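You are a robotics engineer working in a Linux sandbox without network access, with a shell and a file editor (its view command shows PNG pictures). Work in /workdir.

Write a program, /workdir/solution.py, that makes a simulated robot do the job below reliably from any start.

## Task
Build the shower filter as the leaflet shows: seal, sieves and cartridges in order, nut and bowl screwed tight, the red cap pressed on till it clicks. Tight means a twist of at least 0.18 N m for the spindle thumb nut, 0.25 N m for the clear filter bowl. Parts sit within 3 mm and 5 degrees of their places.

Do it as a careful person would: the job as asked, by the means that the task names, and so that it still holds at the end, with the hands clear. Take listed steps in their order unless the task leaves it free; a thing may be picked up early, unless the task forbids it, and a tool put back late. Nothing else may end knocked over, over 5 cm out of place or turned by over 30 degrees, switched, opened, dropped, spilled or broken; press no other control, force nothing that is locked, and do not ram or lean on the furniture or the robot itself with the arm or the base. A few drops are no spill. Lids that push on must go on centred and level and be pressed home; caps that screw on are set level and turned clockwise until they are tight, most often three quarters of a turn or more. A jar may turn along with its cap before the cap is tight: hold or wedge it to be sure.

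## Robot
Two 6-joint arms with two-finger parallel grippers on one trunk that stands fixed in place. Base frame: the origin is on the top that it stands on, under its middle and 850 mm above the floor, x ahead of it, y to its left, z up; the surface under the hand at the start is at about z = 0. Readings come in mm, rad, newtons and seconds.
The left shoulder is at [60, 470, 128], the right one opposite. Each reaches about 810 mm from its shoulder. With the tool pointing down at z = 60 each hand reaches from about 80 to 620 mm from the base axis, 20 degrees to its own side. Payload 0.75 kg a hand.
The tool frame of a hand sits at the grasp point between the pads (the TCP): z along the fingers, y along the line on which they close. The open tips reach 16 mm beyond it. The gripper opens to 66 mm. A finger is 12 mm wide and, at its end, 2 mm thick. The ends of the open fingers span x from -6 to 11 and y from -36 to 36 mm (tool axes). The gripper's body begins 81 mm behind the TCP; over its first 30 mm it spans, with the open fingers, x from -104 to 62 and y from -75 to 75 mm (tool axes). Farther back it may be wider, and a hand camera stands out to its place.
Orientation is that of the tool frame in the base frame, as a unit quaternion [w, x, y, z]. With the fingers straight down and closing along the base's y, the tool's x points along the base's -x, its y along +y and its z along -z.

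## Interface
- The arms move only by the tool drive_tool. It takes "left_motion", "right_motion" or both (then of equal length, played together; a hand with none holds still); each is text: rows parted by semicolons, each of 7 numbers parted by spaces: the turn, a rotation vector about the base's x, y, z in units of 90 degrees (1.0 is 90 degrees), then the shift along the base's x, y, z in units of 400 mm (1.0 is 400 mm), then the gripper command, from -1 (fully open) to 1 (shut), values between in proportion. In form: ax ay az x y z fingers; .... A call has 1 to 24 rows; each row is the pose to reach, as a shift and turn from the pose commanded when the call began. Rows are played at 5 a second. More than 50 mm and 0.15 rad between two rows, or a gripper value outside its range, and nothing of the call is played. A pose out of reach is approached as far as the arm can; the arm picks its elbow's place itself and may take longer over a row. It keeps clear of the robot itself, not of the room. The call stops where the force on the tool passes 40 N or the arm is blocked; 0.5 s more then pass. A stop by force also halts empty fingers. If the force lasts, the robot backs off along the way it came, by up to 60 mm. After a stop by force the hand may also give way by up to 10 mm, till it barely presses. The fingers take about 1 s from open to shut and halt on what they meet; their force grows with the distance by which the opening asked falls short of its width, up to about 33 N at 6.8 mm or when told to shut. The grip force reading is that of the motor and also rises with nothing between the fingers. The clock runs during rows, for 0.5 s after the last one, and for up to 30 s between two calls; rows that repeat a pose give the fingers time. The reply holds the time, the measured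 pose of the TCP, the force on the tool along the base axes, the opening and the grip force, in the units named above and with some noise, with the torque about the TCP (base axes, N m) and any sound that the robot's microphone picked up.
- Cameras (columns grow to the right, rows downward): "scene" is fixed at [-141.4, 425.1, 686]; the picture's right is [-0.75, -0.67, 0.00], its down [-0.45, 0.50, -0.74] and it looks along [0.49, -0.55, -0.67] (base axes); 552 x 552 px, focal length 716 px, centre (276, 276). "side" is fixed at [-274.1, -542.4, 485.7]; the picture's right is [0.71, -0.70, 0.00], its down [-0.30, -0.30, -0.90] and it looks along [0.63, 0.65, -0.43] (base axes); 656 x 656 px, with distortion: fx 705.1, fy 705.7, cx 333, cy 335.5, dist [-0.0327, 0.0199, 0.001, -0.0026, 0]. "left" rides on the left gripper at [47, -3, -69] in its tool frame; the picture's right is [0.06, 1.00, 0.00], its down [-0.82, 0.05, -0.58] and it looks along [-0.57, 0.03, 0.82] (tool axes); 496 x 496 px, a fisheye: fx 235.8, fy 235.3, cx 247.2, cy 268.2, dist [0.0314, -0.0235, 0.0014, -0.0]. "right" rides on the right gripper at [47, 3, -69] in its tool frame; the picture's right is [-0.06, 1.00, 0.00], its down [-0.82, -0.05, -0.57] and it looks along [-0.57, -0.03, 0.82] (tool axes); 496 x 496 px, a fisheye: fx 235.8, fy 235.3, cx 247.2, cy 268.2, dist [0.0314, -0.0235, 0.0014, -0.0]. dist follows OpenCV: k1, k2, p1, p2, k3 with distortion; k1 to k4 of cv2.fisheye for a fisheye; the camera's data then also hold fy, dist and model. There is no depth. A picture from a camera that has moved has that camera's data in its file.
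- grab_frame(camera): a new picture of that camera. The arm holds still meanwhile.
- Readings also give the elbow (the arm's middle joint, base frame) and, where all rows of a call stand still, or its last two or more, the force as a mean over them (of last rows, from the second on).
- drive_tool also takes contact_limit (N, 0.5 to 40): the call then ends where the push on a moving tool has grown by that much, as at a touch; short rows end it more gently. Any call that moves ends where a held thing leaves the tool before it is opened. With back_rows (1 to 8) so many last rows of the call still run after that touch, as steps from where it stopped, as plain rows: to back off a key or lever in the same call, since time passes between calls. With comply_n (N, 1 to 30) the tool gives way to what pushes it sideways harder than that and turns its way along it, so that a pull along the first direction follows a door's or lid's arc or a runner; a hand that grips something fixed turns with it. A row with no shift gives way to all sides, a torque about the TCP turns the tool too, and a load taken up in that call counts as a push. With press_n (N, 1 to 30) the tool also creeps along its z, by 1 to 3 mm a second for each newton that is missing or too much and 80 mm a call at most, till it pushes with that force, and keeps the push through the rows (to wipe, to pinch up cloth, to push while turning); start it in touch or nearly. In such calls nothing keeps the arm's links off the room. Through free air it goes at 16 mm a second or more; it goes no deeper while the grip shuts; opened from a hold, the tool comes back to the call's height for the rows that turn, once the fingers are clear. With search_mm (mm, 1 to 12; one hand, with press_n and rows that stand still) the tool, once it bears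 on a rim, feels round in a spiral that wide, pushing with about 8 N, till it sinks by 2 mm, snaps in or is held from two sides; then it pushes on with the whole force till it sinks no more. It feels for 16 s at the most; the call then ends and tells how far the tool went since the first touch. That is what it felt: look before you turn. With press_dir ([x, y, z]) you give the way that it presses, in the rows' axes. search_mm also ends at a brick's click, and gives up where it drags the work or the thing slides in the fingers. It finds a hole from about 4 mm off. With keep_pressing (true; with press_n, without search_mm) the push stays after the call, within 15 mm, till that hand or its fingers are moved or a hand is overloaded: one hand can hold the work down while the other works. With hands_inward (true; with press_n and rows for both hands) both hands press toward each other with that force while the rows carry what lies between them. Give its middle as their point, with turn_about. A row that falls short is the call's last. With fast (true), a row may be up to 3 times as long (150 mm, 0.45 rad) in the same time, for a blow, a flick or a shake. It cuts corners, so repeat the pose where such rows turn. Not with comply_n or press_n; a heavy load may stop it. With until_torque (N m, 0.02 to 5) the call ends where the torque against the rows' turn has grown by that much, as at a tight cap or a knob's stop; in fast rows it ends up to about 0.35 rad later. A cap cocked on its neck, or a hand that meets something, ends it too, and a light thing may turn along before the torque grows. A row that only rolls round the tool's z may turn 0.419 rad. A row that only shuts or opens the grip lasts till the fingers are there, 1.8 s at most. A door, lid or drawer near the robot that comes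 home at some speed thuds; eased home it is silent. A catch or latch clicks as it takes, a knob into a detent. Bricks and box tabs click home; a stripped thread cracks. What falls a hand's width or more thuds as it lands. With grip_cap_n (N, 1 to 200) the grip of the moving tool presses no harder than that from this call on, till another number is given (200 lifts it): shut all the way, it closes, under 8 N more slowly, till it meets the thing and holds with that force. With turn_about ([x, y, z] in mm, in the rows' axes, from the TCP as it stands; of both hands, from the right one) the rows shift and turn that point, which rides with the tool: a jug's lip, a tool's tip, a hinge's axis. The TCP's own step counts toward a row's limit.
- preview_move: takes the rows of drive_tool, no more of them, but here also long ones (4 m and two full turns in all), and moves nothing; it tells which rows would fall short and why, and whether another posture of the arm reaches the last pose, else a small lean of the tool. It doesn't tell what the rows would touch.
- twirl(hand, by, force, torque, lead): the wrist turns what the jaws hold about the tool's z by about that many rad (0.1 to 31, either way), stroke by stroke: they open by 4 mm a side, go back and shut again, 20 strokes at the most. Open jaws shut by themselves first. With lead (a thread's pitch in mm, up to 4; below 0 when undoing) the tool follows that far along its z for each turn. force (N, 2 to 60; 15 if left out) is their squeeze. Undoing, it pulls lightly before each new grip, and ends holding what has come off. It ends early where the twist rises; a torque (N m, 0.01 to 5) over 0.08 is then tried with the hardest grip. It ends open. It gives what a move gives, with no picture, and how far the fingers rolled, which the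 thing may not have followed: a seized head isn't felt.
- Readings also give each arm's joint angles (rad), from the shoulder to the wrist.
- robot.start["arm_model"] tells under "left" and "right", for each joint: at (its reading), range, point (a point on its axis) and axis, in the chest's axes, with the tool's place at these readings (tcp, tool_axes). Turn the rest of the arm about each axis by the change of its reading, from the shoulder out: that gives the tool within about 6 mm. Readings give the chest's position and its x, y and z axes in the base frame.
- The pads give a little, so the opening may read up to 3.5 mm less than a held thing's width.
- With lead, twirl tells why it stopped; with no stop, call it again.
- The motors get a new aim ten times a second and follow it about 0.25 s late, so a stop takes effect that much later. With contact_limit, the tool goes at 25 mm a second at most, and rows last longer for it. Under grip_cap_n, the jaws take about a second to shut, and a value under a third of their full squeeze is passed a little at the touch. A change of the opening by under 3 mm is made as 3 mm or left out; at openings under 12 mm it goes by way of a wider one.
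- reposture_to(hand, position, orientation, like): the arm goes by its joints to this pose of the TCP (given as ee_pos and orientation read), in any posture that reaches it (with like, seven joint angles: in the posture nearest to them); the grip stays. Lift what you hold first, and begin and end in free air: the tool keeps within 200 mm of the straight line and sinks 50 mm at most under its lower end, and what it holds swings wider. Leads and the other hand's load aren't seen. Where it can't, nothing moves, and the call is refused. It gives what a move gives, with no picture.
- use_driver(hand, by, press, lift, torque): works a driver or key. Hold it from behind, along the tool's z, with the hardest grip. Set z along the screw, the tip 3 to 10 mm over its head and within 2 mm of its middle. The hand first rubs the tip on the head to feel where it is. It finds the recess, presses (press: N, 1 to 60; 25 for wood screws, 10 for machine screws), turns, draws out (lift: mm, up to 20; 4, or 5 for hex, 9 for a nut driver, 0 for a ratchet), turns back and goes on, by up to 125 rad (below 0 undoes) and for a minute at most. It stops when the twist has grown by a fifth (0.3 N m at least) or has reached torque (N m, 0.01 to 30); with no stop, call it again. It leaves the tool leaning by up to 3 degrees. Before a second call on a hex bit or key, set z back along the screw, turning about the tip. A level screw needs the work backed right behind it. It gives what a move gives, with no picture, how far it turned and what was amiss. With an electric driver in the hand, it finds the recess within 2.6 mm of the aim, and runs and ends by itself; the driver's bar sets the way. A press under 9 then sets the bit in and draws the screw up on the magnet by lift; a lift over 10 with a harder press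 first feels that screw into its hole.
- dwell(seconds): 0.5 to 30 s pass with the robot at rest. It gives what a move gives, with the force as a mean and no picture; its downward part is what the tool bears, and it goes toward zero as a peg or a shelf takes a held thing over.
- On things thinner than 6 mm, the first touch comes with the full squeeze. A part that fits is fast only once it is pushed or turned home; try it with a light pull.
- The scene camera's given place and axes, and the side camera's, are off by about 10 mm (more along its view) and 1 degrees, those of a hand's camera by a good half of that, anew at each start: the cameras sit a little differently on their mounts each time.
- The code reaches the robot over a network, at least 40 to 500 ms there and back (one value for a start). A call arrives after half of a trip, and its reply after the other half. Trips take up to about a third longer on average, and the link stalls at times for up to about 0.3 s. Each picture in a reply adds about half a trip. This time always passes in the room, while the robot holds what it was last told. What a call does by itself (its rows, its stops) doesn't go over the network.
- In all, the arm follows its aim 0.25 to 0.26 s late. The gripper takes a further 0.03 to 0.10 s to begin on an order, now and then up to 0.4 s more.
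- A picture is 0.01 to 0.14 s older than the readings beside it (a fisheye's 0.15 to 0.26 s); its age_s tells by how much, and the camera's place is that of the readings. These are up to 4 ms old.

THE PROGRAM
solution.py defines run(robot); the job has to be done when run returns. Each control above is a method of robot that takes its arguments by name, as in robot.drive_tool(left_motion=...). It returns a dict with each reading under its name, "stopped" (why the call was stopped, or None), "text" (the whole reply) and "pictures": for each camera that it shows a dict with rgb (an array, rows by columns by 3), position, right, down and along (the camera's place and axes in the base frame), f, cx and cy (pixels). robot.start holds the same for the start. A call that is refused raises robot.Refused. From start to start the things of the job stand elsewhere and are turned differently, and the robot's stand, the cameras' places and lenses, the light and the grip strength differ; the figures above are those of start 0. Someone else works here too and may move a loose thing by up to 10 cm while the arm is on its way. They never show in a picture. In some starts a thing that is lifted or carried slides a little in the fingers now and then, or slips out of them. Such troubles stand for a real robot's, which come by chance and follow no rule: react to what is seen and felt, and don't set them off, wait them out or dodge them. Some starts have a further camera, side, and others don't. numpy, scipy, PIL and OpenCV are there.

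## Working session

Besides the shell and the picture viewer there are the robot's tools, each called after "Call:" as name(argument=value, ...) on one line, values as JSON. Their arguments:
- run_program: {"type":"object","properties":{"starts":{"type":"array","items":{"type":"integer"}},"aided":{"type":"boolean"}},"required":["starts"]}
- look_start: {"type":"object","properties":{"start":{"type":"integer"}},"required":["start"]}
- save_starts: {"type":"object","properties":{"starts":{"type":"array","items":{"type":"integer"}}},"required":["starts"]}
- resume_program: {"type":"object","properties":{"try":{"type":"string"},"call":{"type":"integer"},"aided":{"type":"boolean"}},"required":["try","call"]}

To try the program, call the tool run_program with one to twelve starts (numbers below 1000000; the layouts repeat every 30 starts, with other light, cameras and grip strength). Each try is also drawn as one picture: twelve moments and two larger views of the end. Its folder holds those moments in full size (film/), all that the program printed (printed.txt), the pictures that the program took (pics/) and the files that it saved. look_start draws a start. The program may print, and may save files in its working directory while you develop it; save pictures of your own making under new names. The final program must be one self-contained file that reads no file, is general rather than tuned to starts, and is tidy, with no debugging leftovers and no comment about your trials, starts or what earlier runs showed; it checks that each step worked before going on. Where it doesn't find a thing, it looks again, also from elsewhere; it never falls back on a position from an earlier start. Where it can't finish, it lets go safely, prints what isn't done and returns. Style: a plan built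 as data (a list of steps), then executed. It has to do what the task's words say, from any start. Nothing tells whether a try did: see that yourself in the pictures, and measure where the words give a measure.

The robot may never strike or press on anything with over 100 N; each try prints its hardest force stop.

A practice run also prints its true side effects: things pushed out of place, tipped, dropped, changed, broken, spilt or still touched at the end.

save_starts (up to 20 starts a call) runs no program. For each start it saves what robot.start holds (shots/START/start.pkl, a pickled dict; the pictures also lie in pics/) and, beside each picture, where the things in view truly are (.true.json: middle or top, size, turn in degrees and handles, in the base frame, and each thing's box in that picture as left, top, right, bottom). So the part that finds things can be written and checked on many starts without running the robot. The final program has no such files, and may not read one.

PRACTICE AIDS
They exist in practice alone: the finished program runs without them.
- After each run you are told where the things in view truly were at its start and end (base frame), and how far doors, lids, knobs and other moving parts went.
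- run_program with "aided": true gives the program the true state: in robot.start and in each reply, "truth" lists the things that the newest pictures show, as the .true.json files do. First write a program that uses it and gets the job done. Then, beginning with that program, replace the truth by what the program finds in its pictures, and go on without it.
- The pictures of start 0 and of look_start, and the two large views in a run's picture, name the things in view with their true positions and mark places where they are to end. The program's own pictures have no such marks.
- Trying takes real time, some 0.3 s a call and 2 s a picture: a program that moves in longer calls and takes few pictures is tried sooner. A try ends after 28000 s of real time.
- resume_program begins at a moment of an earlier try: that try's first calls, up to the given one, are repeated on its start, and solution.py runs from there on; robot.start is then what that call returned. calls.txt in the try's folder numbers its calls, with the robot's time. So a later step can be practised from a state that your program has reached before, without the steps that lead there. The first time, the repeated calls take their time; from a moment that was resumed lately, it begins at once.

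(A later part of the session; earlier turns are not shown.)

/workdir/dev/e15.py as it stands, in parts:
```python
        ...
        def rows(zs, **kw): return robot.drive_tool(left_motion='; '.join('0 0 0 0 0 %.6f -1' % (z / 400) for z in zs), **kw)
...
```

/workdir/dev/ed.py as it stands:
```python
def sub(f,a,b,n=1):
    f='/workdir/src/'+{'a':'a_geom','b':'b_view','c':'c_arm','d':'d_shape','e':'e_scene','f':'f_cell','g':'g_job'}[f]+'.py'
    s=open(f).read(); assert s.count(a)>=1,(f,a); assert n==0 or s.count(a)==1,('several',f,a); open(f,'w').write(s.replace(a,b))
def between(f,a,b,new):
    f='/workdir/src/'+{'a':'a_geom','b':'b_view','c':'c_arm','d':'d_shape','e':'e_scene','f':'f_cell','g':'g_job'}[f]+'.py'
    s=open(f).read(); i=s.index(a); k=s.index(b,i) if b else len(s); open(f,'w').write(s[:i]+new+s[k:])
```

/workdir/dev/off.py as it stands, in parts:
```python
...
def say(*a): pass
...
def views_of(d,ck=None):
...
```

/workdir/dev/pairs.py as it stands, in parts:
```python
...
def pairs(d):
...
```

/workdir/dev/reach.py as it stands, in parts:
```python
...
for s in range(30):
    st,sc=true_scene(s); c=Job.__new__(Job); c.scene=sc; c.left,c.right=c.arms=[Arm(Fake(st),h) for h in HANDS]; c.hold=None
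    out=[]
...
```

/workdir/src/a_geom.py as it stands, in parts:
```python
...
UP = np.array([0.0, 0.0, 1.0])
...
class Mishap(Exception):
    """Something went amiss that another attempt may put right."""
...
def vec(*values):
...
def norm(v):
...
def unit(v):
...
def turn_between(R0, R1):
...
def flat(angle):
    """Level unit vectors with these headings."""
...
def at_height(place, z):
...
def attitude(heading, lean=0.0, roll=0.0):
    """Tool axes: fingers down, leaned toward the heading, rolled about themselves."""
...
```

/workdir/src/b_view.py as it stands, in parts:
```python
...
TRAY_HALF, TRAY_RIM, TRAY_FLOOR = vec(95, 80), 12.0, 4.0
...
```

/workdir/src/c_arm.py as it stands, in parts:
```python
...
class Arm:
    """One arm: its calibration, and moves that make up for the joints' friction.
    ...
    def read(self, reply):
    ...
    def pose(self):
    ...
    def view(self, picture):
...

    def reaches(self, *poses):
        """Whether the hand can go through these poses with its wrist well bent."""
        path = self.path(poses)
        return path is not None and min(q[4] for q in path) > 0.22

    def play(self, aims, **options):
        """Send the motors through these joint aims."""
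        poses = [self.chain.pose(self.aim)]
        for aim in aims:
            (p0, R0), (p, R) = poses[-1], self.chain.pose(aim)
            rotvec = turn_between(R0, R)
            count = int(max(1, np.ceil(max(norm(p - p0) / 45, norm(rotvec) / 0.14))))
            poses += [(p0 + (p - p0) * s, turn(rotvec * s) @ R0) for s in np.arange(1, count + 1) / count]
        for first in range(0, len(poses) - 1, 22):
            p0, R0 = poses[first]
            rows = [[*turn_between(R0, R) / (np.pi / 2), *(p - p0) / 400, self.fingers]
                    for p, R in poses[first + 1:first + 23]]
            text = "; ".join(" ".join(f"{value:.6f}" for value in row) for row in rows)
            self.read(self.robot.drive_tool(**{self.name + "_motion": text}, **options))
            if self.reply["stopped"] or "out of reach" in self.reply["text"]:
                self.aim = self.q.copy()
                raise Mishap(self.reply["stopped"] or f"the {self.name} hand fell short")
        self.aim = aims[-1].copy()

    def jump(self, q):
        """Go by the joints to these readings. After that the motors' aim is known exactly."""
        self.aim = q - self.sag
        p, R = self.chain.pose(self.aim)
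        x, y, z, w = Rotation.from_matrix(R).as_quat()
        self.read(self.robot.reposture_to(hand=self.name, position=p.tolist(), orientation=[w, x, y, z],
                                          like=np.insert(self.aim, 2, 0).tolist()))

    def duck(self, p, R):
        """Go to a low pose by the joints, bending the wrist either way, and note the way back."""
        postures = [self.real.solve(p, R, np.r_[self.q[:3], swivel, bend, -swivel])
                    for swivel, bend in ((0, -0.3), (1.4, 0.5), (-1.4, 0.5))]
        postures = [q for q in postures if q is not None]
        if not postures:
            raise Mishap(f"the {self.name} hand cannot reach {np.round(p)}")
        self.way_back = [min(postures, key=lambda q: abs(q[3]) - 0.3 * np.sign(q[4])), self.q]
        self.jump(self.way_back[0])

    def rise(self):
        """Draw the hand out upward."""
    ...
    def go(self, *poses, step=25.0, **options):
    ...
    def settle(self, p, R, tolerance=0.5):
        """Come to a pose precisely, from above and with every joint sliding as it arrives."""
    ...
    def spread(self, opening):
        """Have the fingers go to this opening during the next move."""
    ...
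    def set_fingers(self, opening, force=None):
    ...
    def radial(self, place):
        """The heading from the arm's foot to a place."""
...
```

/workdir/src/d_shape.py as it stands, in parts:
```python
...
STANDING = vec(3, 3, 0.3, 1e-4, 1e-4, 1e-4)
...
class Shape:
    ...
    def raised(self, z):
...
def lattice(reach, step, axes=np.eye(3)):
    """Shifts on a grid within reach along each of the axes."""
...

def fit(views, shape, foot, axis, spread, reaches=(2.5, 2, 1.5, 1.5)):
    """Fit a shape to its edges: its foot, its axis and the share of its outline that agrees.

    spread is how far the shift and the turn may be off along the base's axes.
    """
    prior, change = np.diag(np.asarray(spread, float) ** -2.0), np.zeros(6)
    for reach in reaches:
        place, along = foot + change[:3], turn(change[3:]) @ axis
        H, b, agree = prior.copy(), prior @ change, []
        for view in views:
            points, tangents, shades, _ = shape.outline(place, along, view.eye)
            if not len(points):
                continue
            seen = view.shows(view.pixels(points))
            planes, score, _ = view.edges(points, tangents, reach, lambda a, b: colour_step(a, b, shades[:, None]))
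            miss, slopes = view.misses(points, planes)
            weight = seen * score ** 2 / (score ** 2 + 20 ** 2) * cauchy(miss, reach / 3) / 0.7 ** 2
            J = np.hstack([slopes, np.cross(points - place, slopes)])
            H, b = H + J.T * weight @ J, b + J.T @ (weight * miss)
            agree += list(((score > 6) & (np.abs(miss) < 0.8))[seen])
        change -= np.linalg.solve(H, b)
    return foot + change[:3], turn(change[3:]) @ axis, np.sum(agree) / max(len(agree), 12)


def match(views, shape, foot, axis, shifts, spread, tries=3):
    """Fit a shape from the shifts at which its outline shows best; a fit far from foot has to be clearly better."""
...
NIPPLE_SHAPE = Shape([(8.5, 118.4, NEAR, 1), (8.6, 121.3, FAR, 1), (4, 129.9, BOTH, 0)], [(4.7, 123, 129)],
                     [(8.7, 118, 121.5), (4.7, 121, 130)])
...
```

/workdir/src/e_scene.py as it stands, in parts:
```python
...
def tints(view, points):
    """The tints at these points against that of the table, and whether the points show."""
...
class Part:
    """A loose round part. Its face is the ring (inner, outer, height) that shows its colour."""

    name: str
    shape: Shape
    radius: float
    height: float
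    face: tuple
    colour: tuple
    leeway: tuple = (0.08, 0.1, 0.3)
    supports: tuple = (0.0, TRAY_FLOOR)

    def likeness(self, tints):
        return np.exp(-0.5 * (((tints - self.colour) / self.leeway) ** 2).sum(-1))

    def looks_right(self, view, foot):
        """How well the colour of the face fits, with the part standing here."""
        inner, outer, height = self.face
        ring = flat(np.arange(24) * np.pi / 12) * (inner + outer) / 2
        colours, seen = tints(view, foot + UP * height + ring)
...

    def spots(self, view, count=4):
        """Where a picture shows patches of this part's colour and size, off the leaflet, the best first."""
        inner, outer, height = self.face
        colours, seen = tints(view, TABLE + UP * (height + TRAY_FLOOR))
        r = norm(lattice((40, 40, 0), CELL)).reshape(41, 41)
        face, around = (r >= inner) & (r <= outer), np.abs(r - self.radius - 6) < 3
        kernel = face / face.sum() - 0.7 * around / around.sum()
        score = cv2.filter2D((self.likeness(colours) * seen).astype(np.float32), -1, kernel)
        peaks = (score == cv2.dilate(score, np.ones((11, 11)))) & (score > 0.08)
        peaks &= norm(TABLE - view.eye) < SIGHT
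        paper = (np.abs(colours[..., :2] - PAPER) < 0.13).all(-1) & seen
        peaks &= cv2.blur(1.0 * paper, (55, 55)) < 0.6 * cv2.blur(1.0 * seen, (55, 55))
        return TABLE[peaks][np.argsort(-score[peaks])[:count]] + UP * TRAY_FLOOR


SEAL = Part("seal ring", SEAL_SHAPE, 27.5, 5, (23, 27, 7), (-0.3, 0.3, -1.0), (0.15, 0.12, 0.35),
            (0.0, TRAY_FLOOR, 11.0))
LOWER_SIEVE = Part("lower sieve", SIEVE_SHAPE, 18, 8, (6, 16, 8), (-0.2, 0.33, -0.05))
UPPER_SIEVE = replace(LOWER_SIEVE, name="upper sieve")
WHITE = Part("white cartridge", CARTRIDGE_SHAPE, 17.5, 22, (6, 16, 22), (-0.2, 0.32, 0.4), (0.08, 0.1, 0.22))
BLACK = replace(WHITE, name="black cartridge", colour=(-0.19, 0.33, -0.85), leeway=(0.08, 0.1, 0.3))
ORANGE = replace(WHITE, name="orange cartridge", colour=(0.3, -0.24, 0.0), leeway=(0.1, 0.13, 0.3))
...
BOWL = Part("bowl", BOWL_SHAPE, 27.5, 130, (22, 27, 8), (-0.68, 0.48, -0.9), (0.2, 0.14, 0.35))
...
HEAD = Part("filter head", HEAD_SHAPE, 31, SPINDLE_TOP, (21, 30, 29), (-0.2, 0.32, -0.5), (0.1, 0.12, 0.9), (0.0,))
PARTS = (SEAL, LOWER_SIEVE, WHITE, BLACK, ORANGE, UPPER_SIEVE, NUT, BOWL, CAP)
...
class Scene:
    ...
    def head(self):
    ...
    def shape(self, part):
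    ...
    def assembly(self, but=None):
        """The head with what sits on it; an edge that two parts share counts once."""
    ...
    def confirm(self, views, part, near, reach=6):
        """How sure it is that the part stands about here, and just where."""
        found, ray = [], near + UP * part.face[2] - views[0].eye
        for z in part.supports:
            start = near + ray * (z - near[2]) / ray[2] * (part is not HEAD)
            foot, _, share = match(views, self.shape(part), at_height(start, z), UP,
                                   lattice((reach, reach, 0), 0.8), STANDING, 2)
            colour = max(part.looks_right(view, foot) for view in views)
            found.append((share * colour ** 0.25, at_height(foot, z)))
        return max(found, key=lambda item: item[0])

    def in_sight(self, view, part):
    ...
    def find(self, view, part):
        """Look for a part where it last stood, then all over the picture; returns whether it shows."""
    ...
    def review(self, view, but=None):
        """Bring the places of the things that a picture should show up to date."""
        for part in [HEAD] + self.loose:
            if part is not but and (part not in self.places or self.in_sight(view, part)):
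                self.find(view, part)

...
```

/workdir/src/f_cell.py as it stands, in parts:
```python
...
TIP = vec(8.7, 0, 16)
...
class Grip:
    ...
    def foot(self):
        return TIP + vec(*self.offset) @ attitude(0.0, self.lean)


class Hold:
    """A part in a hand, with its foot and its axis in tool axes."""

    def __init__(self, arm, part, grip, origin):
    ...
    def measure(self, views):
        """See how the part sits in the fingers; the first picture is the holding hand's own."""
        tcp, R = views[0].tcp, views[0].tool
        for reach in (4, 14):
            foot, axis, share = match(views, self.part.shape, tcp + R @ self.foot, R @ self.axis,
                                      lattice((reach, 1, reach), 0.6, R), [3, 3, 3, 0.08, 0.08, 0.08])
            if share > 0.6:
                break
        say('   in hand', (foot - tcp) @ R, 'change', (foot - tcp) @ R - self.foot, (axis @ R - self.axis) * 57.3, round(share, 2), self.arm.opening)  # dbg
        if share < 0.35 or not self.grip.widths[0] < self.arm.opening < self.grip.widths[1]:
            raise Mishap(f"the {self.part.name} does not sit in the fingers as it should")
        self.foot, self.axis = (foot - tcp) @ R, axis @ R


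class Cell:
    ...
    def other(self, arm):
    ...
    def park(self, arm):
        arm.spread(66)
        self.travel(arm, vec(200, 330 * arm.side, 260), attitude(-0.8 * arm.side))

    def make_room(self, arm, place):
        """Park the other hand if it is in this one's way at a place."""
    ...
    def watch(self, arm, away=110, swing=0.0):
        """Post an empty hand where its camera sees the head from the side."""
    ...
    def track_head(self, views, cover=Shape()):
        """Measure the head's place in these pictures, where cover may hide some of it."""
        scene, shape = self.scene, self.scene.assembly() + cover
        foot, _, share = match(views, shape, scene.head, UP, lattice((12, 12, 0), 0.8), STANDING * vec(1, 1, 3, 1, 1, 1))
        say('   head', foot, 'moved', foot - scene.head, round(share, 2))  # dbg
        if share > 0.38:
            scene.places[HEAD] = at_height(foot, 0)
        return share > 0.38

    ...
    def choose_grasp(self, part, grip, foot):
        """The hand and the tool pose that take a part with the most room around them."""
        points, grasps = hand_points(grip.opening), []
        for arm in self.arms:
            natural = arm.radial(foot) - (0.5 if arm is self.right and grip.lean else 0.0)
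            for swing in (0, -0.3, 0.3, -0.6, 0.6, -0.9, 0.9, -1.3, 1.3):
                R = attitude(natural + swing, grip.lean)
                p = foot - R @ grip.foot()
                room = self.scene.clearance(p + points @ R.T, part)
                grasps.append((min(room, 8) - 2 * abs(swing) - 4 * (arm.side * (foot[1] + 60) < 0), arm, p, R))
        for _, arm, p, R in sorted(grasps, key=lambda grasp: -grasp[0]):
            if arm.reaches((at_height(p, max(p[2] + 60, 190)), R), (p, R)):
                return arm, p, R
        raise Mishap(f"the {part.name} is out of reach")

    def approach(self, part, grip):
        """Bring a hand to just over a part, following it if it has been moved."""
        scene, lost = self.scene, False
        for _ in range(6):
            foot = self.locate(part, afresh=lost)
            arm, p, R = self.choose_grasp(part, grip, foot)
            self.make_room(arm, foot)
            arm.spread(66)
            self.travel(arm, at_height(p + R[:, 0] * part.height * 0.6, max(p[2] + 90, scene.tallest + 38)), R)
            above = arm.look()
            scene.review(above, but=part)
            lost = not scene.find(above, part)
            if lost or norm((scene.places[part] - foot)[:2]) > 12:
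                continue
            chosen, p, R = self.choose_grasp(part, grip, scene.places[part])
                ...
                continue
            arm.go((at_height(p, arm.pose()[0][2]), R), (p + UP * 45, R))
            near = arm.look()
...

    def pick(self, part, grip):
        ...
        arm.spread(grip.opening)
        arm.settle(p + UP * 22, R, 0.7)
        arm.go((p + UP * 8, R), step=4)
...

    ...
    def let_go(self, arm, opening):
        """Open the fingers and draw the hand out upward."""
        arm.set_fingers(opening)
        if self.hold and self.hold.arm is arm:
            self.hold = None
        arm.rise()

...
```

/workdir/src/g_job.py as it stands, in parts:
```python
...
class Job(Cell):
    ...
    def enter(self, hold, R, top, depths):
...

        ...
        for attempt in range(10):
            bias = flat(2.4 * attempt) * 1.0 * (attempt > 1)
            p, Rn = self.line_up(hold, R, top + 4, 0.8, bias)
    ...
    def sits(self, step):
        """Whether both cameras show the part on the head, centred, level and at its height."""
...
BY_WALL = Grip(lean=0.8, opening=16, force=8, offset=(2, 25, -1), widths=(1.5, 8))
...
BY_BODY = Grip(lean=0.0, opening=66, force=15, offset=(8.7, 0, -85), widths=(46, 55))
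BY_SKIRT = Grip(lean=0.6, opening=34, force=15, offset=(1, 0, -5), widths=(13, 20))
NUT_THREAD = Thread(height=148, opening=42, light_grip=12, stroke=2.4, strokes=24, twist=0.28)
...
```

```bash
cd /workdir/dev && grep "cartridge " /tmp/t2.txt | sort | cut -c1-60,78-; cat > t4.py <<'E'
from pairs import *
# the part as fitted by the other camera alone (lateral), against the joint fit
for d in sys.argv[1:]:
  for step,sc,vs,rel,tilt in pairs(d):
    if step.part not in (WHITE,BLACK,ORANGE,LOWER_SIEVE,UPPER_SIEVE) or rel[2]>sc.tallest+8: continue
    f,ax,sh=match(vs,step.part.shape,sc.head+rel,UP,lattice((4,1,4),.6,vs[0].tool),[3,3,3,.08,.08,.08])
    g,_,s2=match(vs[1:],step.part.shape,f,ax,lattice((2,2,1),.5),[1,1,1,1e-3,1e-3,1e-3])
    h=unit(vs[0].tool[:,2]*vec(1,1,0))
    print(step.part.name,d[-7:],'%.2f %.2f'%((g-f)@h,(g-f)[2]),'%.2f %.2f'%(sh,s2))
E
python3 t4.py ../runs/036_start{0,5,9,11} | sort
```

```text
black cartridge   5_start0 308 [ 1.21 -0.46  0.03] [ 1.54 -0.49 0.72 1.5 0
black cartridge   5_start9 321 [-0.69 -0.36  0.67] [-0.83 -0.53 0.57 2.0 1
black cartridge   5_start9 334 [-0.65 -0.46  0.51] [-0.67 -0.54 0.75 1.5 1
black cartridge   6_start0 262 [ 1.12 -0.34  0.01] [ 0.86 -0.54 0.68 1.8 0
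black cartridge   6_start0 272 [ 0.51 -0.01  0.05] [ 0.43 -0.56 0.94 1.2 1
black cartridge   6_start5 245 [-0.76 -0.15  0.19] [-0.64 -0.51 0.56 1.3 0
black cartridge   6_start5 251 [-0.36  0.31 -0.21] [-0.48 -0.49 0.56 1.1 1
black cartridge   6_start9 242 [-0.22  0.39  0.13] [-0.47 -0.54 0.57 2.8 1
black cartridge   6_start9 254 [-0.54  0.53  0.17] [-0.74 -0.54 0.62 1.7 0
black cartridge   6_start9 261 [ 0.16 -0.67  0.01] [ 0.33 -1.53 0.69 1.4 1
black cartridge   _start10 204 [-0.16 -0.03  0.63] [-0.15 -0.56 0.43 1.7 1
black cartridge   _start10 213 [-0.35  0.21  0.47] [-0.43 -0.57 0.75 1.4 0
black cartridge   _start11 227 [ 0.25 -0.49 -0.25] [ 0.6  -1.54 0.64 1.9 0
black cartridge   _start11 241 [-0.11 -0.58  0.15] [-0.42 -0.57 0.65 0.9 1
cartridge 36 [array([0.58, 0.94, 0.39]), array([0.62, 1.17, 
orange cartridge  5_start0 354 [-0.26  0.41 -0.53] [-0.45  0.49 0.75 1.1 0
orange cartridge  5_start9 378 [-0.29 -0.32  0.5 ] [-0.49 -1.53 0.54 1.5 1
orange cartridge  6_start0 321 [-0.05 -0.14 -0.15] [ 0.04 -0.52 0.94 1.2 0
orange cartridge  6_start0 326 [ 0.16 -0.37 -0.5 ] [ 0.12 -0.53 0.88 1.3 0
orange cartridge  6_start5 299 [0.29 0.85 0.19] [0.41 1.35 075 0.9 0
orange cartridge  6_start9 308 [-0.11 -0.51 -0.49] [-0.38 -1.51 0.62 1.4 0
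orange cartridge  _start10 257 [-0.48 -0.69  0.65] [-0.67 -0.59 0.69 1.3 0
orange cartridge  _start11 288 [-0.17  0.02  0.78] [0.32 0.3 0.81 1.2 1
white cartridge   5_start0 259 [ 1.06  0.36 -0.31] [ 1.22  0.51 0.77 0.9 0
white cartridge   5_start9 275 [ 0.15 -3.61  0.57] [ 0.17 -4.49 0.81 0.2 0
white cartridge   5_start9 283 [-0.09  0.16  0.18] [-0.32 -0.51 0.71 1.0 1
white cartridge   6_start0 224 [ 0.63  0.41 -0.4 ] [ 0.46 -0.55 0.88 0.8 0
white cartridge   6_start5 178 [-0.09  0.71 -0.01] [ 0.01  1.57 0.62 1.4 0
white cartridge   6_start5 188 [ 1.05 -0.1   0.24] [ 0.59 -0.60 0.62 1.4 0
white cartridge   6_start5 194 [ 1.45 -3.32  0.52] [ 1.46 -2.59 0.75 0.4 0
white cartridge   6_start5 199 [ 0.7  -0.69  0.38] [-0.1  -0.58 0.54 1.9 1
white cartridge   6_start9 196 [ 0.06 -0.99  0.25] [-0.12 -1.50 0.81 1.7 1
white cartridge   6_start9 204 [-0.4  -0.96 -0.46] [-0.54 -2.51 0.81 1.5 1
white cartridge   _start10 168 [-0.38 -0.22  0.3 ] [-0.26 -0.64 0.81 1.2 1
white cartridge   _start11 175 [-0.67 -0.75 -0.5 ] [-0.85 -1.58 0.88 1.4 1
white cartridge   _start11 182 [-0.35 -0.23  0.5 ] [-0.46 -0.55 0.88 1.1 0
white cartridge   _start11 191 [-0.4   0.03 -0.09] [-0.48 -0.58 0.62 1.0 0
black cartridge _start0 -0.63 0.02 0.77 0.90
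black cartridge _start0 -0.85 -0.43 0.79 0.88
black cartridge _start5 -1.17 -0.50 0.86 0.81
black cartridge _start5 -1.34 -0.48 0.84 0.86
black cartridge _start9 -0.49 0.22 0.80 0.79
black cartridge _start9 -0.92 -0.55 0.77 0.86
black cartridge _start9 -1.79 -0.21 0.72 0.84
black cartridge start11 -0.26 -0.53 0.81 0.90
black cartridge start11 -0.38 -0.48 0.89 0.91
lower sieve _start0 -0.04 0.05 0.89 0.98
lower sieve _start0 -0.07 0.05 0.87 0.96
lower sieve _start0 -0.16 -0.05 0.87 0.92
lower sieve _start0 0.06 0.38 0.84 0.90
lower sieve _start5 -0.07 -0.33 0.83 0.75
lower sieve _start5 0.42 0.13 0.85 0.84
lower sieve _start9 -1.04 -0.53 0.77 0.74
lower sieve _start9 -1.16 -0.21 0.71 0.71
lower sieve start11 -0.25 -0.43 0.80 0.73
lower sieve start11 -0.36 -0.66 0.75 0.75
orange cartridge _start0 -0.25 -0.14 0.89 0.90
orange cartridge _start0 -0.43 -0.58 0.87 0.91
orange cartridge _start5 0.32 -0.16 0.88 0.87
orange cartridge _start9 -1.76 -0.79 0.80 0.88
orange cartridge start11 -0.41 -0.98 0.84 0.89
upper sieve _start0 -0.15 0.11 0.85 0.91
upper sieve _start0 0.03 0.29 0.85 0.91
upper sieve _start5 -0.96 -0.97 0.74 0.77
upper sieve _start5 0.49 0.16 0.81 0.79
upper sieve _start5 0.62 0.29 0.81 0.73
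upper sieve _start9 -0.77 -0.39 0.79 0.78
upper sieve _start9 -0.96 -0.55 0.83 0.73
upper sieve _start9 0.19 0.32 0.84 0.72
upper sieve start11 -0.44 -0.62 0.80 0.77
white cartridge _start0 0.33 -0.08 0.81 0.73
white cartridge _start5 -0.16 -0.77 0.78 0.81
white cartridge _start5 -0.94 -0.58 0.46 0.84
white cartridge _start5 0.08 -0.45 0.74 0.88
white cartridge _start5 0.32 -0.22 0.84 0.82
white cartridge _start9 -1.32 -0.49 0.70 0.81
white cartridge _start9 0.13 -0.11 0.77 0.76
white cartridge start11 -0.12 -0.71 0.61 0.74
white cartridge start11 0.03 -0.26 0.68 0.80
white cartridge start11 0.09 -1.33 0.62 0.75
```

```bash
cd /workdir/dev && cat > t5.py <<'E'
from pairs import *
import time
D=[(d[-8:],)+x for d in sys.argv[1:] for x in pairs(d) if x[3][2]<x[1].tallest+9]
H=[]
for d,step,sc,vs,rel,tilt in D:
    cover=step.part.shape.cover().raised(rel[2])
    h,_,s1=match(vs,sc.assembly()+cover,sc.head,UP,lattice((12,12,0),.8),STANDING*vec(1,1,3,1,1,1))
    if BOWL in sc.fitted: h=match(vs,NIPPLE_SHAPE.raised(35)+cover,h,UP,lattice((2.4,2.4,0),.4),[1,1,1,1e-4,1e-4,1e-4])[0]
    H.append(h)
for reaches,tries in (((2.5,2,1.5,1.5),3),((4,3,2,1.5,1.5),3),((2.5,2.5,2,2,1.5,1.5),3),((3,3,2.5,2,1.5,1.5),5)):
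    fit.__defaults__=(reaches,); rng=np.random.default_rng(0); out={}; t=time.time()
    for (d,step,sc,vs,rel,tilt),h in zip(D,H):
      for k in range(2):
        f,ax,sh=match(vs,step.part.shape,h+rel+rng.normal(0,1.2,3),unit(UP+rng.normal(0,.015,3)),lattice((4,1,4),.6,vs[0].tool),[3,3,3,.08,.08,.08],tries)
        out.setdefault(step.part.name.split()[-1],[]).append(np.r_[norm((f+(ax-UP)*step.part.height/2-h-rel)[:2]),sh])
    print(reaches,tries,'%.0fs'%(time.time()-t))
    for n,o in out.items(): o=np.array(o); print('  ',n,len(o),'rms %.2f max %.1f >1.8: %d'%(np.sqrt(np.mean(o[:,0]**2)),o[:,0].max(),(o[:,0]>1.8).sum()),'share',np.percentile(o[:,1],[0,10,50]))
E
python3 t5.py ../runs/036_start{0,5,9,11} ../runs/035_start{9,10}
```

```text
(2.5, 2, 1.5, 1.5) 3 16s
   ring 38 rms 1.40 max 2.8 >1.8: 6 share [0.5  0.53 0.6 ]
   sieve 54 rms 0.76 max 1.7 >1.8: 0 share [0.48 0.72 0.79]
   cartridge 66 rms 1.19 max 5.0 >1.8: 4 share [0.45 0.55 0.77]
   nut 22 rms 0.63 max 1.2 >1.8: 0 share [0.46 0.67 0.73]
   bowl 38 rms 1.19 max 2.5 >1.8: 6 share [0.38 0.43 0.6 ]
   cap 72 rms 0.77 max 2.7 >1.8: 1 share [0.43 0.67 0.76]
(4, 3, 2, 1.5, 1.5) 3 19s
   ring 38 rms 1.36 max 2.6 >1.8: 5 share [0.51 0.53 0.62]
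   sieve 54 rms 0.71 max 1.7 >1.8: 0 share [0.51 0.72 0.8 ]
   cartridge 66 rms 0.97 max 3.8 >1.8: 3 share [0.46 0.61 0.79]
   nut 22 rms 0.69 max 1.2 >1.8: 0 share [0.66 0.68 0.72]
   bowl 38 rms 1.16 max 2.3 >1.8: 5 share [0.4  0.49 0.64]
   cap 72 rms 0.72 max 1.7 >1.8: 0 share [0.6  0.67 0.75]
(2.5, 2.5, 2, 2, 1.5, 1.5) 3 22s
   ring 38 rms 1.35 max 2.7 >1.8: 4 share [0.5  0.54 0.63]
   sieve 54 rms 0.72 max 1.7 >1.8: 0 share [0.5  0.72 0.79]
   cartridge 66 rms 1.10 max 5.1 >1.8: 3 share [0.44 0.59 0.78]
   nut 22 rms 0.74 max 1.7 >1.8: 0 share [0.53 0.65 0.73]
   bowl 38 rms 1.17 max 2.5 >1.8: 5 share [0.39 0.48 0.63]
   cap 72 rms 0.73 max 2.6 >1.8: 1 share [0.43 0.68 0.76]
(3, 3, 2.5, 2, 1.5, 1.5) 5 28s
   ring 38 rms 1.31 max 2.5 >1.8: 3 share [0.52 0.53 0.63]
   sieve 54 rms 0.71 max 1.7 >1.8: 0 share [0.61 0.72 0.8 ]
   cartridge 66 rms 0.82 max 3.5 >1.8: 2 share [0.48 0.62 0.78]
   nut 22 rms 0.66 max 1.2 >1.8: 0 share [0.67 0.68 0.72]
   bowl 38 rms 1.16 max 2.5 >1.8: 6 share [0.43 0.5  0.65]
   cap 72 rms 0.69 max 1.6 >1.8: 0 share [0.6  0.68 0.77]
```

```bash
cd /workdir && cat > dev/e40.py <<'E'
def run(robot):
    T={t['name']:t for t in robot.start['truth']}; arm=Arm(robot,'right'); foot=at_height(T['seal ring']['centre'],11); first=True
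    for left in (25,-25):
        g=replace(BY_WALL,offset=(2,left,-1)); out=[]
        for sw in np.arange(-2.1,1.9,.3):
            R=attitude(arm.radial(foot)-.5+sw,g.lean); p=foot-R@g.foot()
            path=arm.path([(at_height(p,190),R),(p,R)],60)
            if path is None: out.append('%.1f:--'%sw); continue
            p0,R0=arm.chain.pose(arm.aim); rows=[]
            for P,Q in ((at_height(p,190),R),(p+UP*60,R),(p,R)): rows.append([*turn_between(R0,Q)/(np.pi/2),*(P-p0)/400,0])
            o=robot.preview_move(right_motion='; '.join(' '.join('%.5f'%v for v in r) for r in rows))
            bad='short' in o['text']
            if first or (bad and not any('X' in x for x in out)): print({k:v for k,v in o.items() if k!='text'},o['text'][:400]); first=False
            out.append('%.1f:%s%.1f'%(sw,'X' if bad else 'ok',min(q[4] for q in path)))
        print(left,' '.join(out))
E
./mk dev/e40.py
```

```text
(no output)
```

Call:
run_program(starts=[7,16], aided=true)

```text
start 7: the program ran to its end; ended at 3 s after 18 calls; force stops 0; side effects: none; picture: runs/037_start7/film.png
truly, at the start (base frame, mm): filter head middle [185.0, -82.0, 71.0], turned -78.0 degrees; seal ring middle [165.0, -305.0, 14.0], turned -90.0 degrees; sieve disc middle [237.0, 190.0, 8.0], turned -90.0 degrees; sieve disc middle [237.0, 130.0, 8.0], turned -90.0 degrees; white floss cartridge middle [165.0, 99.0, 15.0], turned -90.0 degrees; black carbon cartridge middle [165.0, 221.0, 15.0], turned -90.0 degrees; orange bead cartridge middle [165.0, 160.0, 15.0], turned -90.0 degrees; spindle thumb nut middle [160.0, -215.0, 11.0], turned -90.0 degrees; clear filter bowl middle [232.0, -220.0, 69.0], turned -90.0 degrees; red vent cap middle [240.0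, -305.0, 12.0], turned -90.0 degrees; shower filter leaflet middle [450.0, -50.0, 133.0], turned -90.0 degrees; cartridge tray middle [200.0, 160.0, 6.0], turned -90.0 degrees; filter parts tray middle [200.0, -260.0, 6.0], turned -90.0 degrees
truly, at the end (base frame, mm): filter head middle [185.0, -82.0, 71.0], turned -78.0 degrees; seal ring middle [165.0, -305.0, 14.0], turned -90.0 degrees; sieve disc middle [237.0, 190.0, 8.0], turned -90.0 degrees; sieve disc middle [237.0, 130.0, 8.0], turned -90.0 degrees; white floss cartridge middle [165.0, 99.0, 15.0], turned -90.0 degrees; black carbon cartridge middle [165.0, 221.0, 15.0], turned -90.0 degrees; orange bead cartridge middle [165.0, 160.0, 15.0], turned -90.0 degrees; spindle thumb nut middle [160.0, -215.0, 11.0], turned -90.0 degrees; clear filter bowl middle [232.0, -220.0, 69.0], turned -90.0 degrees; red vent cap middle [240.0, -305.0, 12.0], turned -90.0 degrees; shower filter leaflet middle [450.0, -50.0, 133.0], turned -90.0 degrees; cartridge tray middle [200.0, 160.0, 6.0], turned -90.0 degrees; filter parts tray middle [200.0, -260.0, 6.0], turned -90.0 degrees
 base axes)
25 -2.1:ok1.5 -1.8:ok1.4 -1.5:ok1.3 -1.2:ok1.3 -0.9:X1.2 -0.6:X1.1 -0.3:-- 0.0:-- 0.3:-- 0.6:-- 0.9:-- 1.2:X0.9 1.5:ok1.0 1.8:ok1.1
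{'stopped': None, 'right hand would fall short': "row 3 (row 3: the arm would meet the robot's body; short by 48.0 mm and 0.0 rad; no clear posture reaches the last pose from here)", 'truth': [{'name': 'filter head', 'centre': [185.0, -82.0, 71.0], 'size': [100.0, 62.0, 142.0], 'yaw': -78.0, 'tilt': 0, 'foot_top_z': [0.0, 142.0]}, {'name': 'seal ring', 'centre': [165.0, -305.0, 14.0], 'size': [55.0, 55.0, 5.0], 'yaw': -90.0, 'tilt': 0, 'foot_top_z': [11.0, 16.0]}, {'name': 'sieve disc', 'centre': [237.0, 190.0, 8.0], 'size': [36.0, 36.0, 8.0], 'yaw': -90.0, 'tilt': 0, 'foot_top_z': [4.0, 12.0]}, {'name': 'sieve disc', 'centre': [237.0, 130.0, 8.0], 'size': [36.0, 36.0, 8.0], 'yaw': -90.0, 'tilt': 0, 'foot_top_z': [4.0, 12.0]}, {'name': 'white floss cartridge', 'centre': [165.0, 99.0, 15.0], 'size': [36.0, 36.0, 22.0], 'yaw': -90.0, 'tilt': 0, 'foot_top_z': [4.0, 26.0]}, {'name': 'black carbon cartridge', 'centre': [165.0, 221.0, 15.0], 'size': [36.0, 36.0, 22.0], 'yaw': -90.0, 'tilt': 0, 'foot_top_z': [4.0, 26.0]}, {'name': 'orange bead cartridge', 'centre': [165.0, 160.0, 15.0], 'size': [36.0, 36.0, 22.0], 'yaw': -90.0, 'tilt': 0, 'foot_top_z': [4.0, 26.0]}, {'name': 'spindle thumb nut', 'centre': [160.0, -215.0, 11.0], 'size': [27.0, 27.0, 14.0], 'yaw': -90.0, 'tilt': 0, 'foot_top_z': [4.0, 18.0]}, {'name': 'clear filter bowl', 'centre': [232.0, -220.0, 69.0], 'size': [54.0, 54.0, 130.0], 'yaw': -90.0, 'tilt': 0, 'foot_top_z': [4.0, 134.0]}, {'name': 'red vent cap', 'centre': [240.0, -305.0, 12.0], 'size': [18.0, 18.0, 16.0], 'yaw': -90.0, 'tilt': 0, 'foot_top_z': [4.0, 20.0]}, {'name': 'shower filter leaflet', 'centre': [450.0, -50.0, 133.0], 'size': [420.0, 193.0, 265.0], 'yaw': -90.0, 'tilt': 0, 'foot_top_z': [0.0, 265.0]}, {'name': 'cartridge tray', 'centre': [200.0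, 160.0, 6.0], 'size': [190.0, 160.0, 12.0], 'yaw': -90.0, 'tilt': 0, 'foot_top_z': [0.0, 12.0]}, {'name': 'filter parts tray', 'centre': [200.0, -260.0, 6.0], 'size': [190.0, 160.0, 12.0], 'yaw': -90.0, 'tilt': 0, 'foot_top_z': [0.0, 12.0]}], 'pictures': {}} right hand would fall short: row 3 (row 3: the arm would meet the robot's body; short by 48.0 mm and 0.0 rad; no clear posture reaches the last pose from here)
-25 -2.1:ok1.5 -1.8:ok1.4 -1.5:ok1.3 -1.2:ok1.3 -0.9:ok1.2 -0.6:ok1.0 -0.3:ok0.9 0.0:-- 0.3:-- 0.6:-- 0.9:-- 1.2:-- 1.5:X1.0 1.8:X1.1

start 16: the program ran to its end; ended at 1 s after 20 calls; force stops 0; side effects: none; picture: runs/037_start16/film.png
truly, at the start (base frame, mm): filter head middle [224.0, -44.0, 71.0], turned -76.0 degrees; seal ring middle [215.0, -305.0, 14.0], turned -90.0 degrees; sieve disc middle [287.0, 190.0, 8.0], turned -90.0 degrees; sieve disc middle [287.0, 130.0, 8.0], turned -90.0 degrees; white floss cartridge middle [215.0, 99.0, 15.0], turned -90.0 degrees; black carbon cartridge middle [215.0, 221.0, 15.0], turned -90.0 degrees; orange bead cartridge middle [215.0, 160.0, 15.0], turned -90.0 degrees; spindle thumb nut middle [210.0, -215.0, 11.0], turned -90.0 degrees; clear filter bowl middle [282.0, -220.0, 69.0], turned -90.0 degrees; red vent cap middle [290.0, -305.0, 12.0], turned -90.0 degrees; cartridge tray middle [250.0, 160.0, 6.0], turned -90.0 degrees; shower filter leaflet middle [500.0, -50.0, 133.0], turned -90.0 degrees; filter parts tray middle [250.0, -260.0, 6.0], turned -90.0 degrees
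truly, at the end (base frame, mm): filter head middle [224.0, -44.0, 71.0], turned -76.0 degrees; seal ring middle [215.0, -305.0, 14.0], turned -90.0 degrees; sieve disc middle [287.0, 190.0, 8.0], turned -90.0 degrees; sieve disc middle [287.0, 130.0, 8.0], turned -90.0 degrees; white floss cartridge middle [215.0, 99.0, 15.0], turned -90.0 degrees; black carbon cartridge middle [215.0, 221.0, 15.0], turned -90.0 degrees; orange bead cartridge middle [215.0, 160.0, 15.0], turned -90.0 degrees; spindle thumb nut middle [210.0, -215.0, 11.0], turned -90.0 degrees; clear filter bowl middle [282.0, -220.0, 69.0], turned -90.0 degrees; red vent cap middle [290.0, -305.0, 12.0], turned -90.0 degrees; cartridge tray middle [250.0, 160.0, 6.0], turned -90.0 degrees; shower filter leaflet middle [500.0, -50.0, 133.0], turned -90.0 degrees; filter parts tray middle [250.0, -260.0, 6.0], turned -90.0 degrees
'right hand would fall short': "row 3 (row 3: the arm would meet the robot's body; short by 18.0 mm and 0.0 rad; no clear posture reaches the last pose from here; it does with the tool turned by [-0.209, 0.087, 0.14] rad about the base axes)", 'truth': [{'name': 'filter head', 'centre': [224.0, -44.0, 71.0], 'size': [100.0, 62.0, 142.0], 'yaw': -76.0, 'tilt': 0, 'foot_top_z': [0.0, 142.0]}, {'name': 'seal ring', 'centre': [215.0, -305.0, 14.0], 'size': [55.0, 55.0, 5.0], 'yaw': -90.0, 'tilt': 0, 'foot_top_z': [11.0, 16.0]}, {'name': 'sieve disc', 'centre': [287.0, 190.0, 8.0], 'size': [36.0, 36.0, 8.0], 'yaw': -90.0, 'tilt': 0, 'foot_top_z': [4.0, 12.0]}, {'name': 'sieve disc', 'centre': [287.0, 130.0, 8.0], 'size': [36.0, 36.0, 8.0], 'yaw': -90.0, 'tilt': 0, 'foot_top_z': [4.0, 12.0]}, {'name': 'white floss cartridge', 'centre': [215.0, 99.0, 15.0], 'size': [36.0, 36.0, 22.0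], 'yaw': -90.0, 'tilt': 0, 'foot_top_z': [4.0, 26.0]}, {'name': 'black carbon cartridge', 'centre': [215.0, 221.0, 15.0], 'size': [36.0, 36.0, 22.0], 'yaw': -90.0, 'tilt': 0, 'foot_top_z': [4.0, 26.0]}, {'name': 'orange bead cartridge', 'centre': [215.0, 160.0, 15.0], 'size': [36.0, 36.0, 22.0], 'yaw': -90.0, 'tilt': 0, 'foot_top_z': [4.0, 26.0]}, {'name': 'spindle thumb nut', 'centre': [210.0, -215.0, 11.0], 'size': [27.0, 27.0, 14.0], 'yaw': -90.0, 'tilt': 0, 'foot_top_z': [4.0, 18.0]}, {'name': 'clear filter bowl', 'centre': [282.0, -220.0, 69.0], 'size': [54.0, 54.0, 130.0], 'yaw': -90.0, 'tilt': 0, 'foot_top_z': [4.0, 134.0]}, {'name': 'red vent cap', 'centre': [290.0, -305.0, 12.0], 'size': [18.0, 18.0, 16.0], 'yaw': -90.0, 'tilt': 0, 'foot_top_z': [4.0, 20.0]}, {'name': 'cartridge tray', 'centre': [250.0, 160.0, 6.0], 'size': [190.0, 160.0, 12.0], 'yaw': -90.0, 'tilt': 0, 'foot_top_z': [0.0, 12.0]}, {'name': 'shower filter leaflet', 'centre': [500.0, -50.0, 133.0], 'size': [420.0, 193.0, 265.0], 'yaw': -90.0, 'tilt': 0, 'foot_top_z': [0.0, 265.0]}, {'name': 'filter parts tray', 'centre': [250.0, -260.0, 6.0], 'size': [190.0, 160.0, 12.0], 'yaw': -90.0, 'tilt': 0, 'foot_top_z': [0.0, 12.0]}], 'pictures': {}} right hand would fall short: row 3 (row 3: the arm would meet the robot's body; short by 18.0 mm and 0.0 rad; no clear posture reaches the last pose from here; it does with the tool turned by [-0.209, 0.087, 0.14] rad about the base axes)
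-25 -2.1:ok1.5 -1.8:ok1.5 -1.5:ok1.4 -1.2:ok1.3 -0.9:ok1.1 -0.6:ok1.0 -0.3:ok0.9 0.0:ok0.8 0.3:-- 0.6:-- 0.9:-- 1.2:-- 1.5:X1.0 1.8:ok1.1
```

```bash
cd /workdir/dev && python3 - <<'E'
from ed import *
# fits
sub('d','''def fit(views, shape, foot, axis, spread, reaches=(2.5, 2, 1.5, 1.5)):''','''def fit(views, shape, foot, axis, spread):''')
sub('d','''    for reach in reaches:
        place, along''','''    for reach in (4, 3) * int(norm(foot - views[0].eye) < 130) + (2.5, 2, 1.5, 1.5):
        place, along''')
sub('f','lattice((reach, 1, reach), 0.6, R), [3, 3, 3, 0.08, 0.08, 0.08])','lattice((reach, 1, reach), 0.6, R), [3, 3, 3, 0.08, 0.08, 0.08], 5)')
# arm
sub('c','''        self.aim = q - self.sag
        p, R = self.chain.pose(self.aim)
''','''        aim = q - self.sag
        p, R = self.chain.pose(aim)
''')
sub('c','''like=np.insert(self.aim, 2, 0).tolist()))
''','''like=np.insert(aim, 2, 0).tolist()))
        self.aim = aim
''')
sub('c','''        self.way_back = [min(postures, key=lambda q: abs(q[3]) - 0.3 * np.sign(q[4])), self.q]
        self.jump(self.way_back[0])
''','''        way_back = [min(postures, key=lambda q: abs(q[3]) - 0.3 * np.sign(q[4])), self.q]
        self.jump(way_back[0])
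        self.way_back = way_back
''')
sub('c','''    def play(self, aims''','''    def keeps_clear(self, *poses):
        """Whether the hand can go through these poses without meeting the robot itself."""
        poses = [self.chain.pose(q - self.sag) for q in self.path(poses, 60)[::-3][::-1]]
        reply = self.robot.preview_move(**self.rows(self.chain.pose(self.aim), poses))
        return "fall short" not in reply["text"]

    def rows(self, start, poses):
        """A move from the start through these poses, as the robot takes it."""
        rows = [[*turn_between(start[1], R) / (np.pi / 2), *(p - start[0]) / 400, self.fingers] for p, R in poses]
        return {self.name + "_motion": "; ".join(" ".join(f"{value:.6f}" for value in row) for row in rows)}

    def play(self, aims''')
between('c','            p0, R0 = poses[first]','            if self.reply["stopped"]','''            self.read(self.robot.drive_tool(**self.rows(poses[first], poses[first + 1:first + 23]), **options))
''')
# scene
sub('e','''    supports: tuple = (0.0, TRAY_FLOOR)
''','''    rests: tuple = (TRAY_FLOOR,)
''')
sub('e','''    """A loose round part. Its face is the ring (inner, outer, height) that shows its colour."""''','''    """A loose round part.

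    Its face is the ring (inner, outer, height) that shows its colour; rests are the heights it can have in a tray.
    """''')
sub('e',"(0.0, TRAY_FLOOR, 11.0))","(TRAY_FLOOR, 11.0))")
sub('e','''    def spots(self''','''    def supports(self, view, near):
        """The heights at which the part can stand here, going by the colour of the ground before it."""
        toward = np.arctan2(*(view.eye - near)[1::-1]) + np.linspace(-1.5, 1.5, 16)
        colours, seen = tints(view, at_height(near, TRAY_FLOOR) + flat(toward) * (self.radius + 7))
        teal, wood = np.sum(seen & (colours[:, 0] < -0.42)), np.sum(seen & (colours[:, 0] > -0.1))
        return self.rests * int(teal >= wood) + (0.0,) * int(wood >= teal)

    def spots(self''')
sub('e','for z in part.supports:','for z in part.supports(views[0], near):')
sub('e','''        for part in [HEAD] + self.loose:
''','''        for part in [HEAD] * (HEAD not in self.places) + self.loose:
''')
# cell
sub('f','''        if share > 0.38:
            scene.places''','''        if BOWL in scene.fitted and share > 0.38:
            nipple = NIPPLE_SHAPE.raised(scene.fitted[BOWL]) + shape.cover()
            foot = match(views, nipple, foot, UP, lattice((2.4, 2.4, 0), 0.4), [1, 1, 1, 1e-4, 1e-4, 1e-4])[0]
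            say('   nipple', foot)  # dbg
        if share > 0.38:
            scene.places''')
sub('f','for swing in (0, -0.3, 0.3, -0.6, 0.6, -0.9, 0.9, -1.3, 1.3):','for swing in np.arange(-1.8, 1.81, 0.3):')
sub('f','''            if arm.reaches((at_height(p, max(p[2] + 60, 190)), R), (p, R)):
                return arm, p, R
''','''            poses = (at_height(p, max(p[2] + 60, 190)), R), (p - flat(arm.radial(p)) * 12, R)
            if arm.reaches(*poses):
                self.make_room(arm, foot)
                if arm.keeps_clear(*poses):
                    return arm, p, R
''')
sub('f','''            self.make_room(arm, foot)
            arm.spread(66)
''','''            arm.spread(66)
''')
sub('f','''            arm.go((at_height(p, arm.pose()[0][2]), R), (p + UP * 45, R))''','''            arm.go((at_height(p, arm.pose()[0][2]), R), (p + UP * (grip.hover(part) + 23), R))''')
sub('f','''        arm.settle(p + UP * 22, R, 0.7)''','''        arm.settle(p + UP * grip.hover(part), R, 0.7)''')
sub('f','''        return TIP + vec(*self.offset) @ attitude(0.0, self.lean)
''','''        return TIP + vec(*self.offset) @ attitude(0.0, self.lean)

    def hover(self, part):
        """How far over their place the fingers are still clear of the part."""
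        return max(22, part.height + self.offset[2] + 3)
''')
sub('f','''        arm.set_fingers(opening)
        if self.hold and''','''        if arm.way_back:
            self.watch(self.other(arm))
        arm.set_fingers(opening)
        if self.hold and''')
sub('g','bias = flat(2.4 * attempt) * 1.0 * (attempt > 1)','bias = flat(2.4 * attempt) * (0, 0, 1, 1, 1, 1.8, 1.8, 1.8, 1.8, 1.8)[attempt]')
sub('g','force=15, offset=(1, 0, -5), widths=(13, 20))','force=15, offset=(1, 0, -6), widths=(13, 20))')
E
cd .. && ./mk && cd dev && sed -i 's/c.hold=None/c.hold=None; c.make_room=lambda *a:0; Arm.keeps_clear=lambda *a:True/' reach.py && python3 reach.py | cut -c1-120 | sed -n '6,10p' && cat > t6.py <<'E'
from off import *
# support heights chosen by find() in recorded runs
n=0;bad=0
for d in sys.argv[1:]:
    j,V,L=views_of(d); sc=j.scene
    for v in V[:14]:
        for part in PARTS:
            if part in sc.places and sc.in_sight(v,part):
                s=part.supports(v,sc.places[part]); n+=1
                if s!=part.rests: bad+=1; print(d,v.file,part.name,s)
print(n,bad)
E
python3 t6.py ../runs/036_start{0,5,9,11,7,16}
```

```text
5 r8/-0.6/0.0 l9/-0.3/0.0 l10/-0.6/0.0 l8/-0.6/0.0 l9/-0.6/0.0 l9/-0.3/0.0 r11/-0.3/0.0 [-0.18 -0.3  -0.19 -0.26] [-0 -1
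6 r9/-0.6/-0.3 l10/-0.3/0.0 l9/-0.6/0.0 l9/-0.9/0.0 l8/0.3/0.0 l10/-0.3/0.0 r11/0.0/0.0 [-1.08 -0.33 -1.19 -0.28] [13 -1
7 r9/-0.9/-0.4 l8/-0.3/0.0 l7/-0.3/0.0 l9/-0.6/0.0 l11/-0.6/0.0 l8/-0.3/0.0 r11/-0.3/0.0 [-0.07 -0.26 -0.08 -0.22] [12 -
8 r9/-0.6/-0.6 l10/-0.3/0.0 l9/-0.6/0.0 l9/-0.9/0.0 l8/0.3/0.0 l10/-0.3/0.0 r11/0.0/0.0 [1.54 0.55 1.44 0.5 ] [13 -1.8] 
9 r10/-0.9/-0.6 l9/-0.3/0.0 l10/-0.6/0.0 l8/-0.6/0.0 l10/-0.6/0.0 l9/-0.3/0.0 r10/-0.3/0.0 [1.54 0.73 1.52 0.66] [13 -1.
249 0
```

```bash
cd /workdir/dev && python3 - <<'E'
from ed import *
between('c','    def reaches(','    def rows(','''    def easy_path(self, *poses):
        """The path through these poses if it keeps the wrist well bent, else None."""
        path = self.path(poses)
        return path if path and min(q[4] for q in path) > 0.22 else None

    def keeps_clear(self, path):
        """Whether the arm can follow a path without meeting the robot itself."""
        poses = [self.chain.pose(path[k] - self.sag) for k in np.linspace(0, len(path) - 1, 12).astype(int)]
        return "fall short" not in self.robot.preview_move(**self.rows(self.chain.pose(self.aim), poses))["text"]

''')
between('f','            poses = (at_height(p, max','        raise Mishap(f"the {part.name} is out of reach','''            path = arm.easy_path((at_height(p, max(p[2] + 60, 190)), R), (p - flat(arm.radial(p)) * 12, R))
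            if path:
                self.make_room(arm, foot)
                if arm.keeps_clear(path):
                    return arm, p, R
''')
sub('g','arm.reaches(','arm.easy_path(')
E
cd .. && ./mk && cat > dev/sumry.py <<'E'
import sys,re,pickle,numpy as np
for d in sys.argv[1:]:
    T=open(d+'/out.txt').read().split('\n'); print('==',d,open(d+'/printed.txt').read().strip().split('\n')[-1][:60])
    n=0; ent=[]; sits=[]; hand=[]; head=[]; tw=[]
    for l in T:
        if l.startswith('STEP'):
            if n: ent.append(n)
            n=0; step=l
        if ' depth 1 ' in l: n+=1
        if l.startswith('  sits'): sits.append(re.search(r'57\.\d\] ([\d.]+)',l).group(1))
        if l.startswith('   in hand'): hand.append(float(l.split()[-2]))
        if l.startswith('   head ['): head.append(float(l.split()[-1]))
        if l.startswith('  twists'): tw.append(l.split('[')[1].split(']')[0].split(', ')[-3:])
        if l.startswith(('MISHAP','HEARD','   head went')) and 'snap' not in l: print('   ',step[5:],'|',l[:130])
    print('    enter',ent,'sits',' '.join(sits),'| hand min %.2f head min %.2f'%(min(hand or [0]),min(head or [0])),tw)
E
```

```text
(no output)
```

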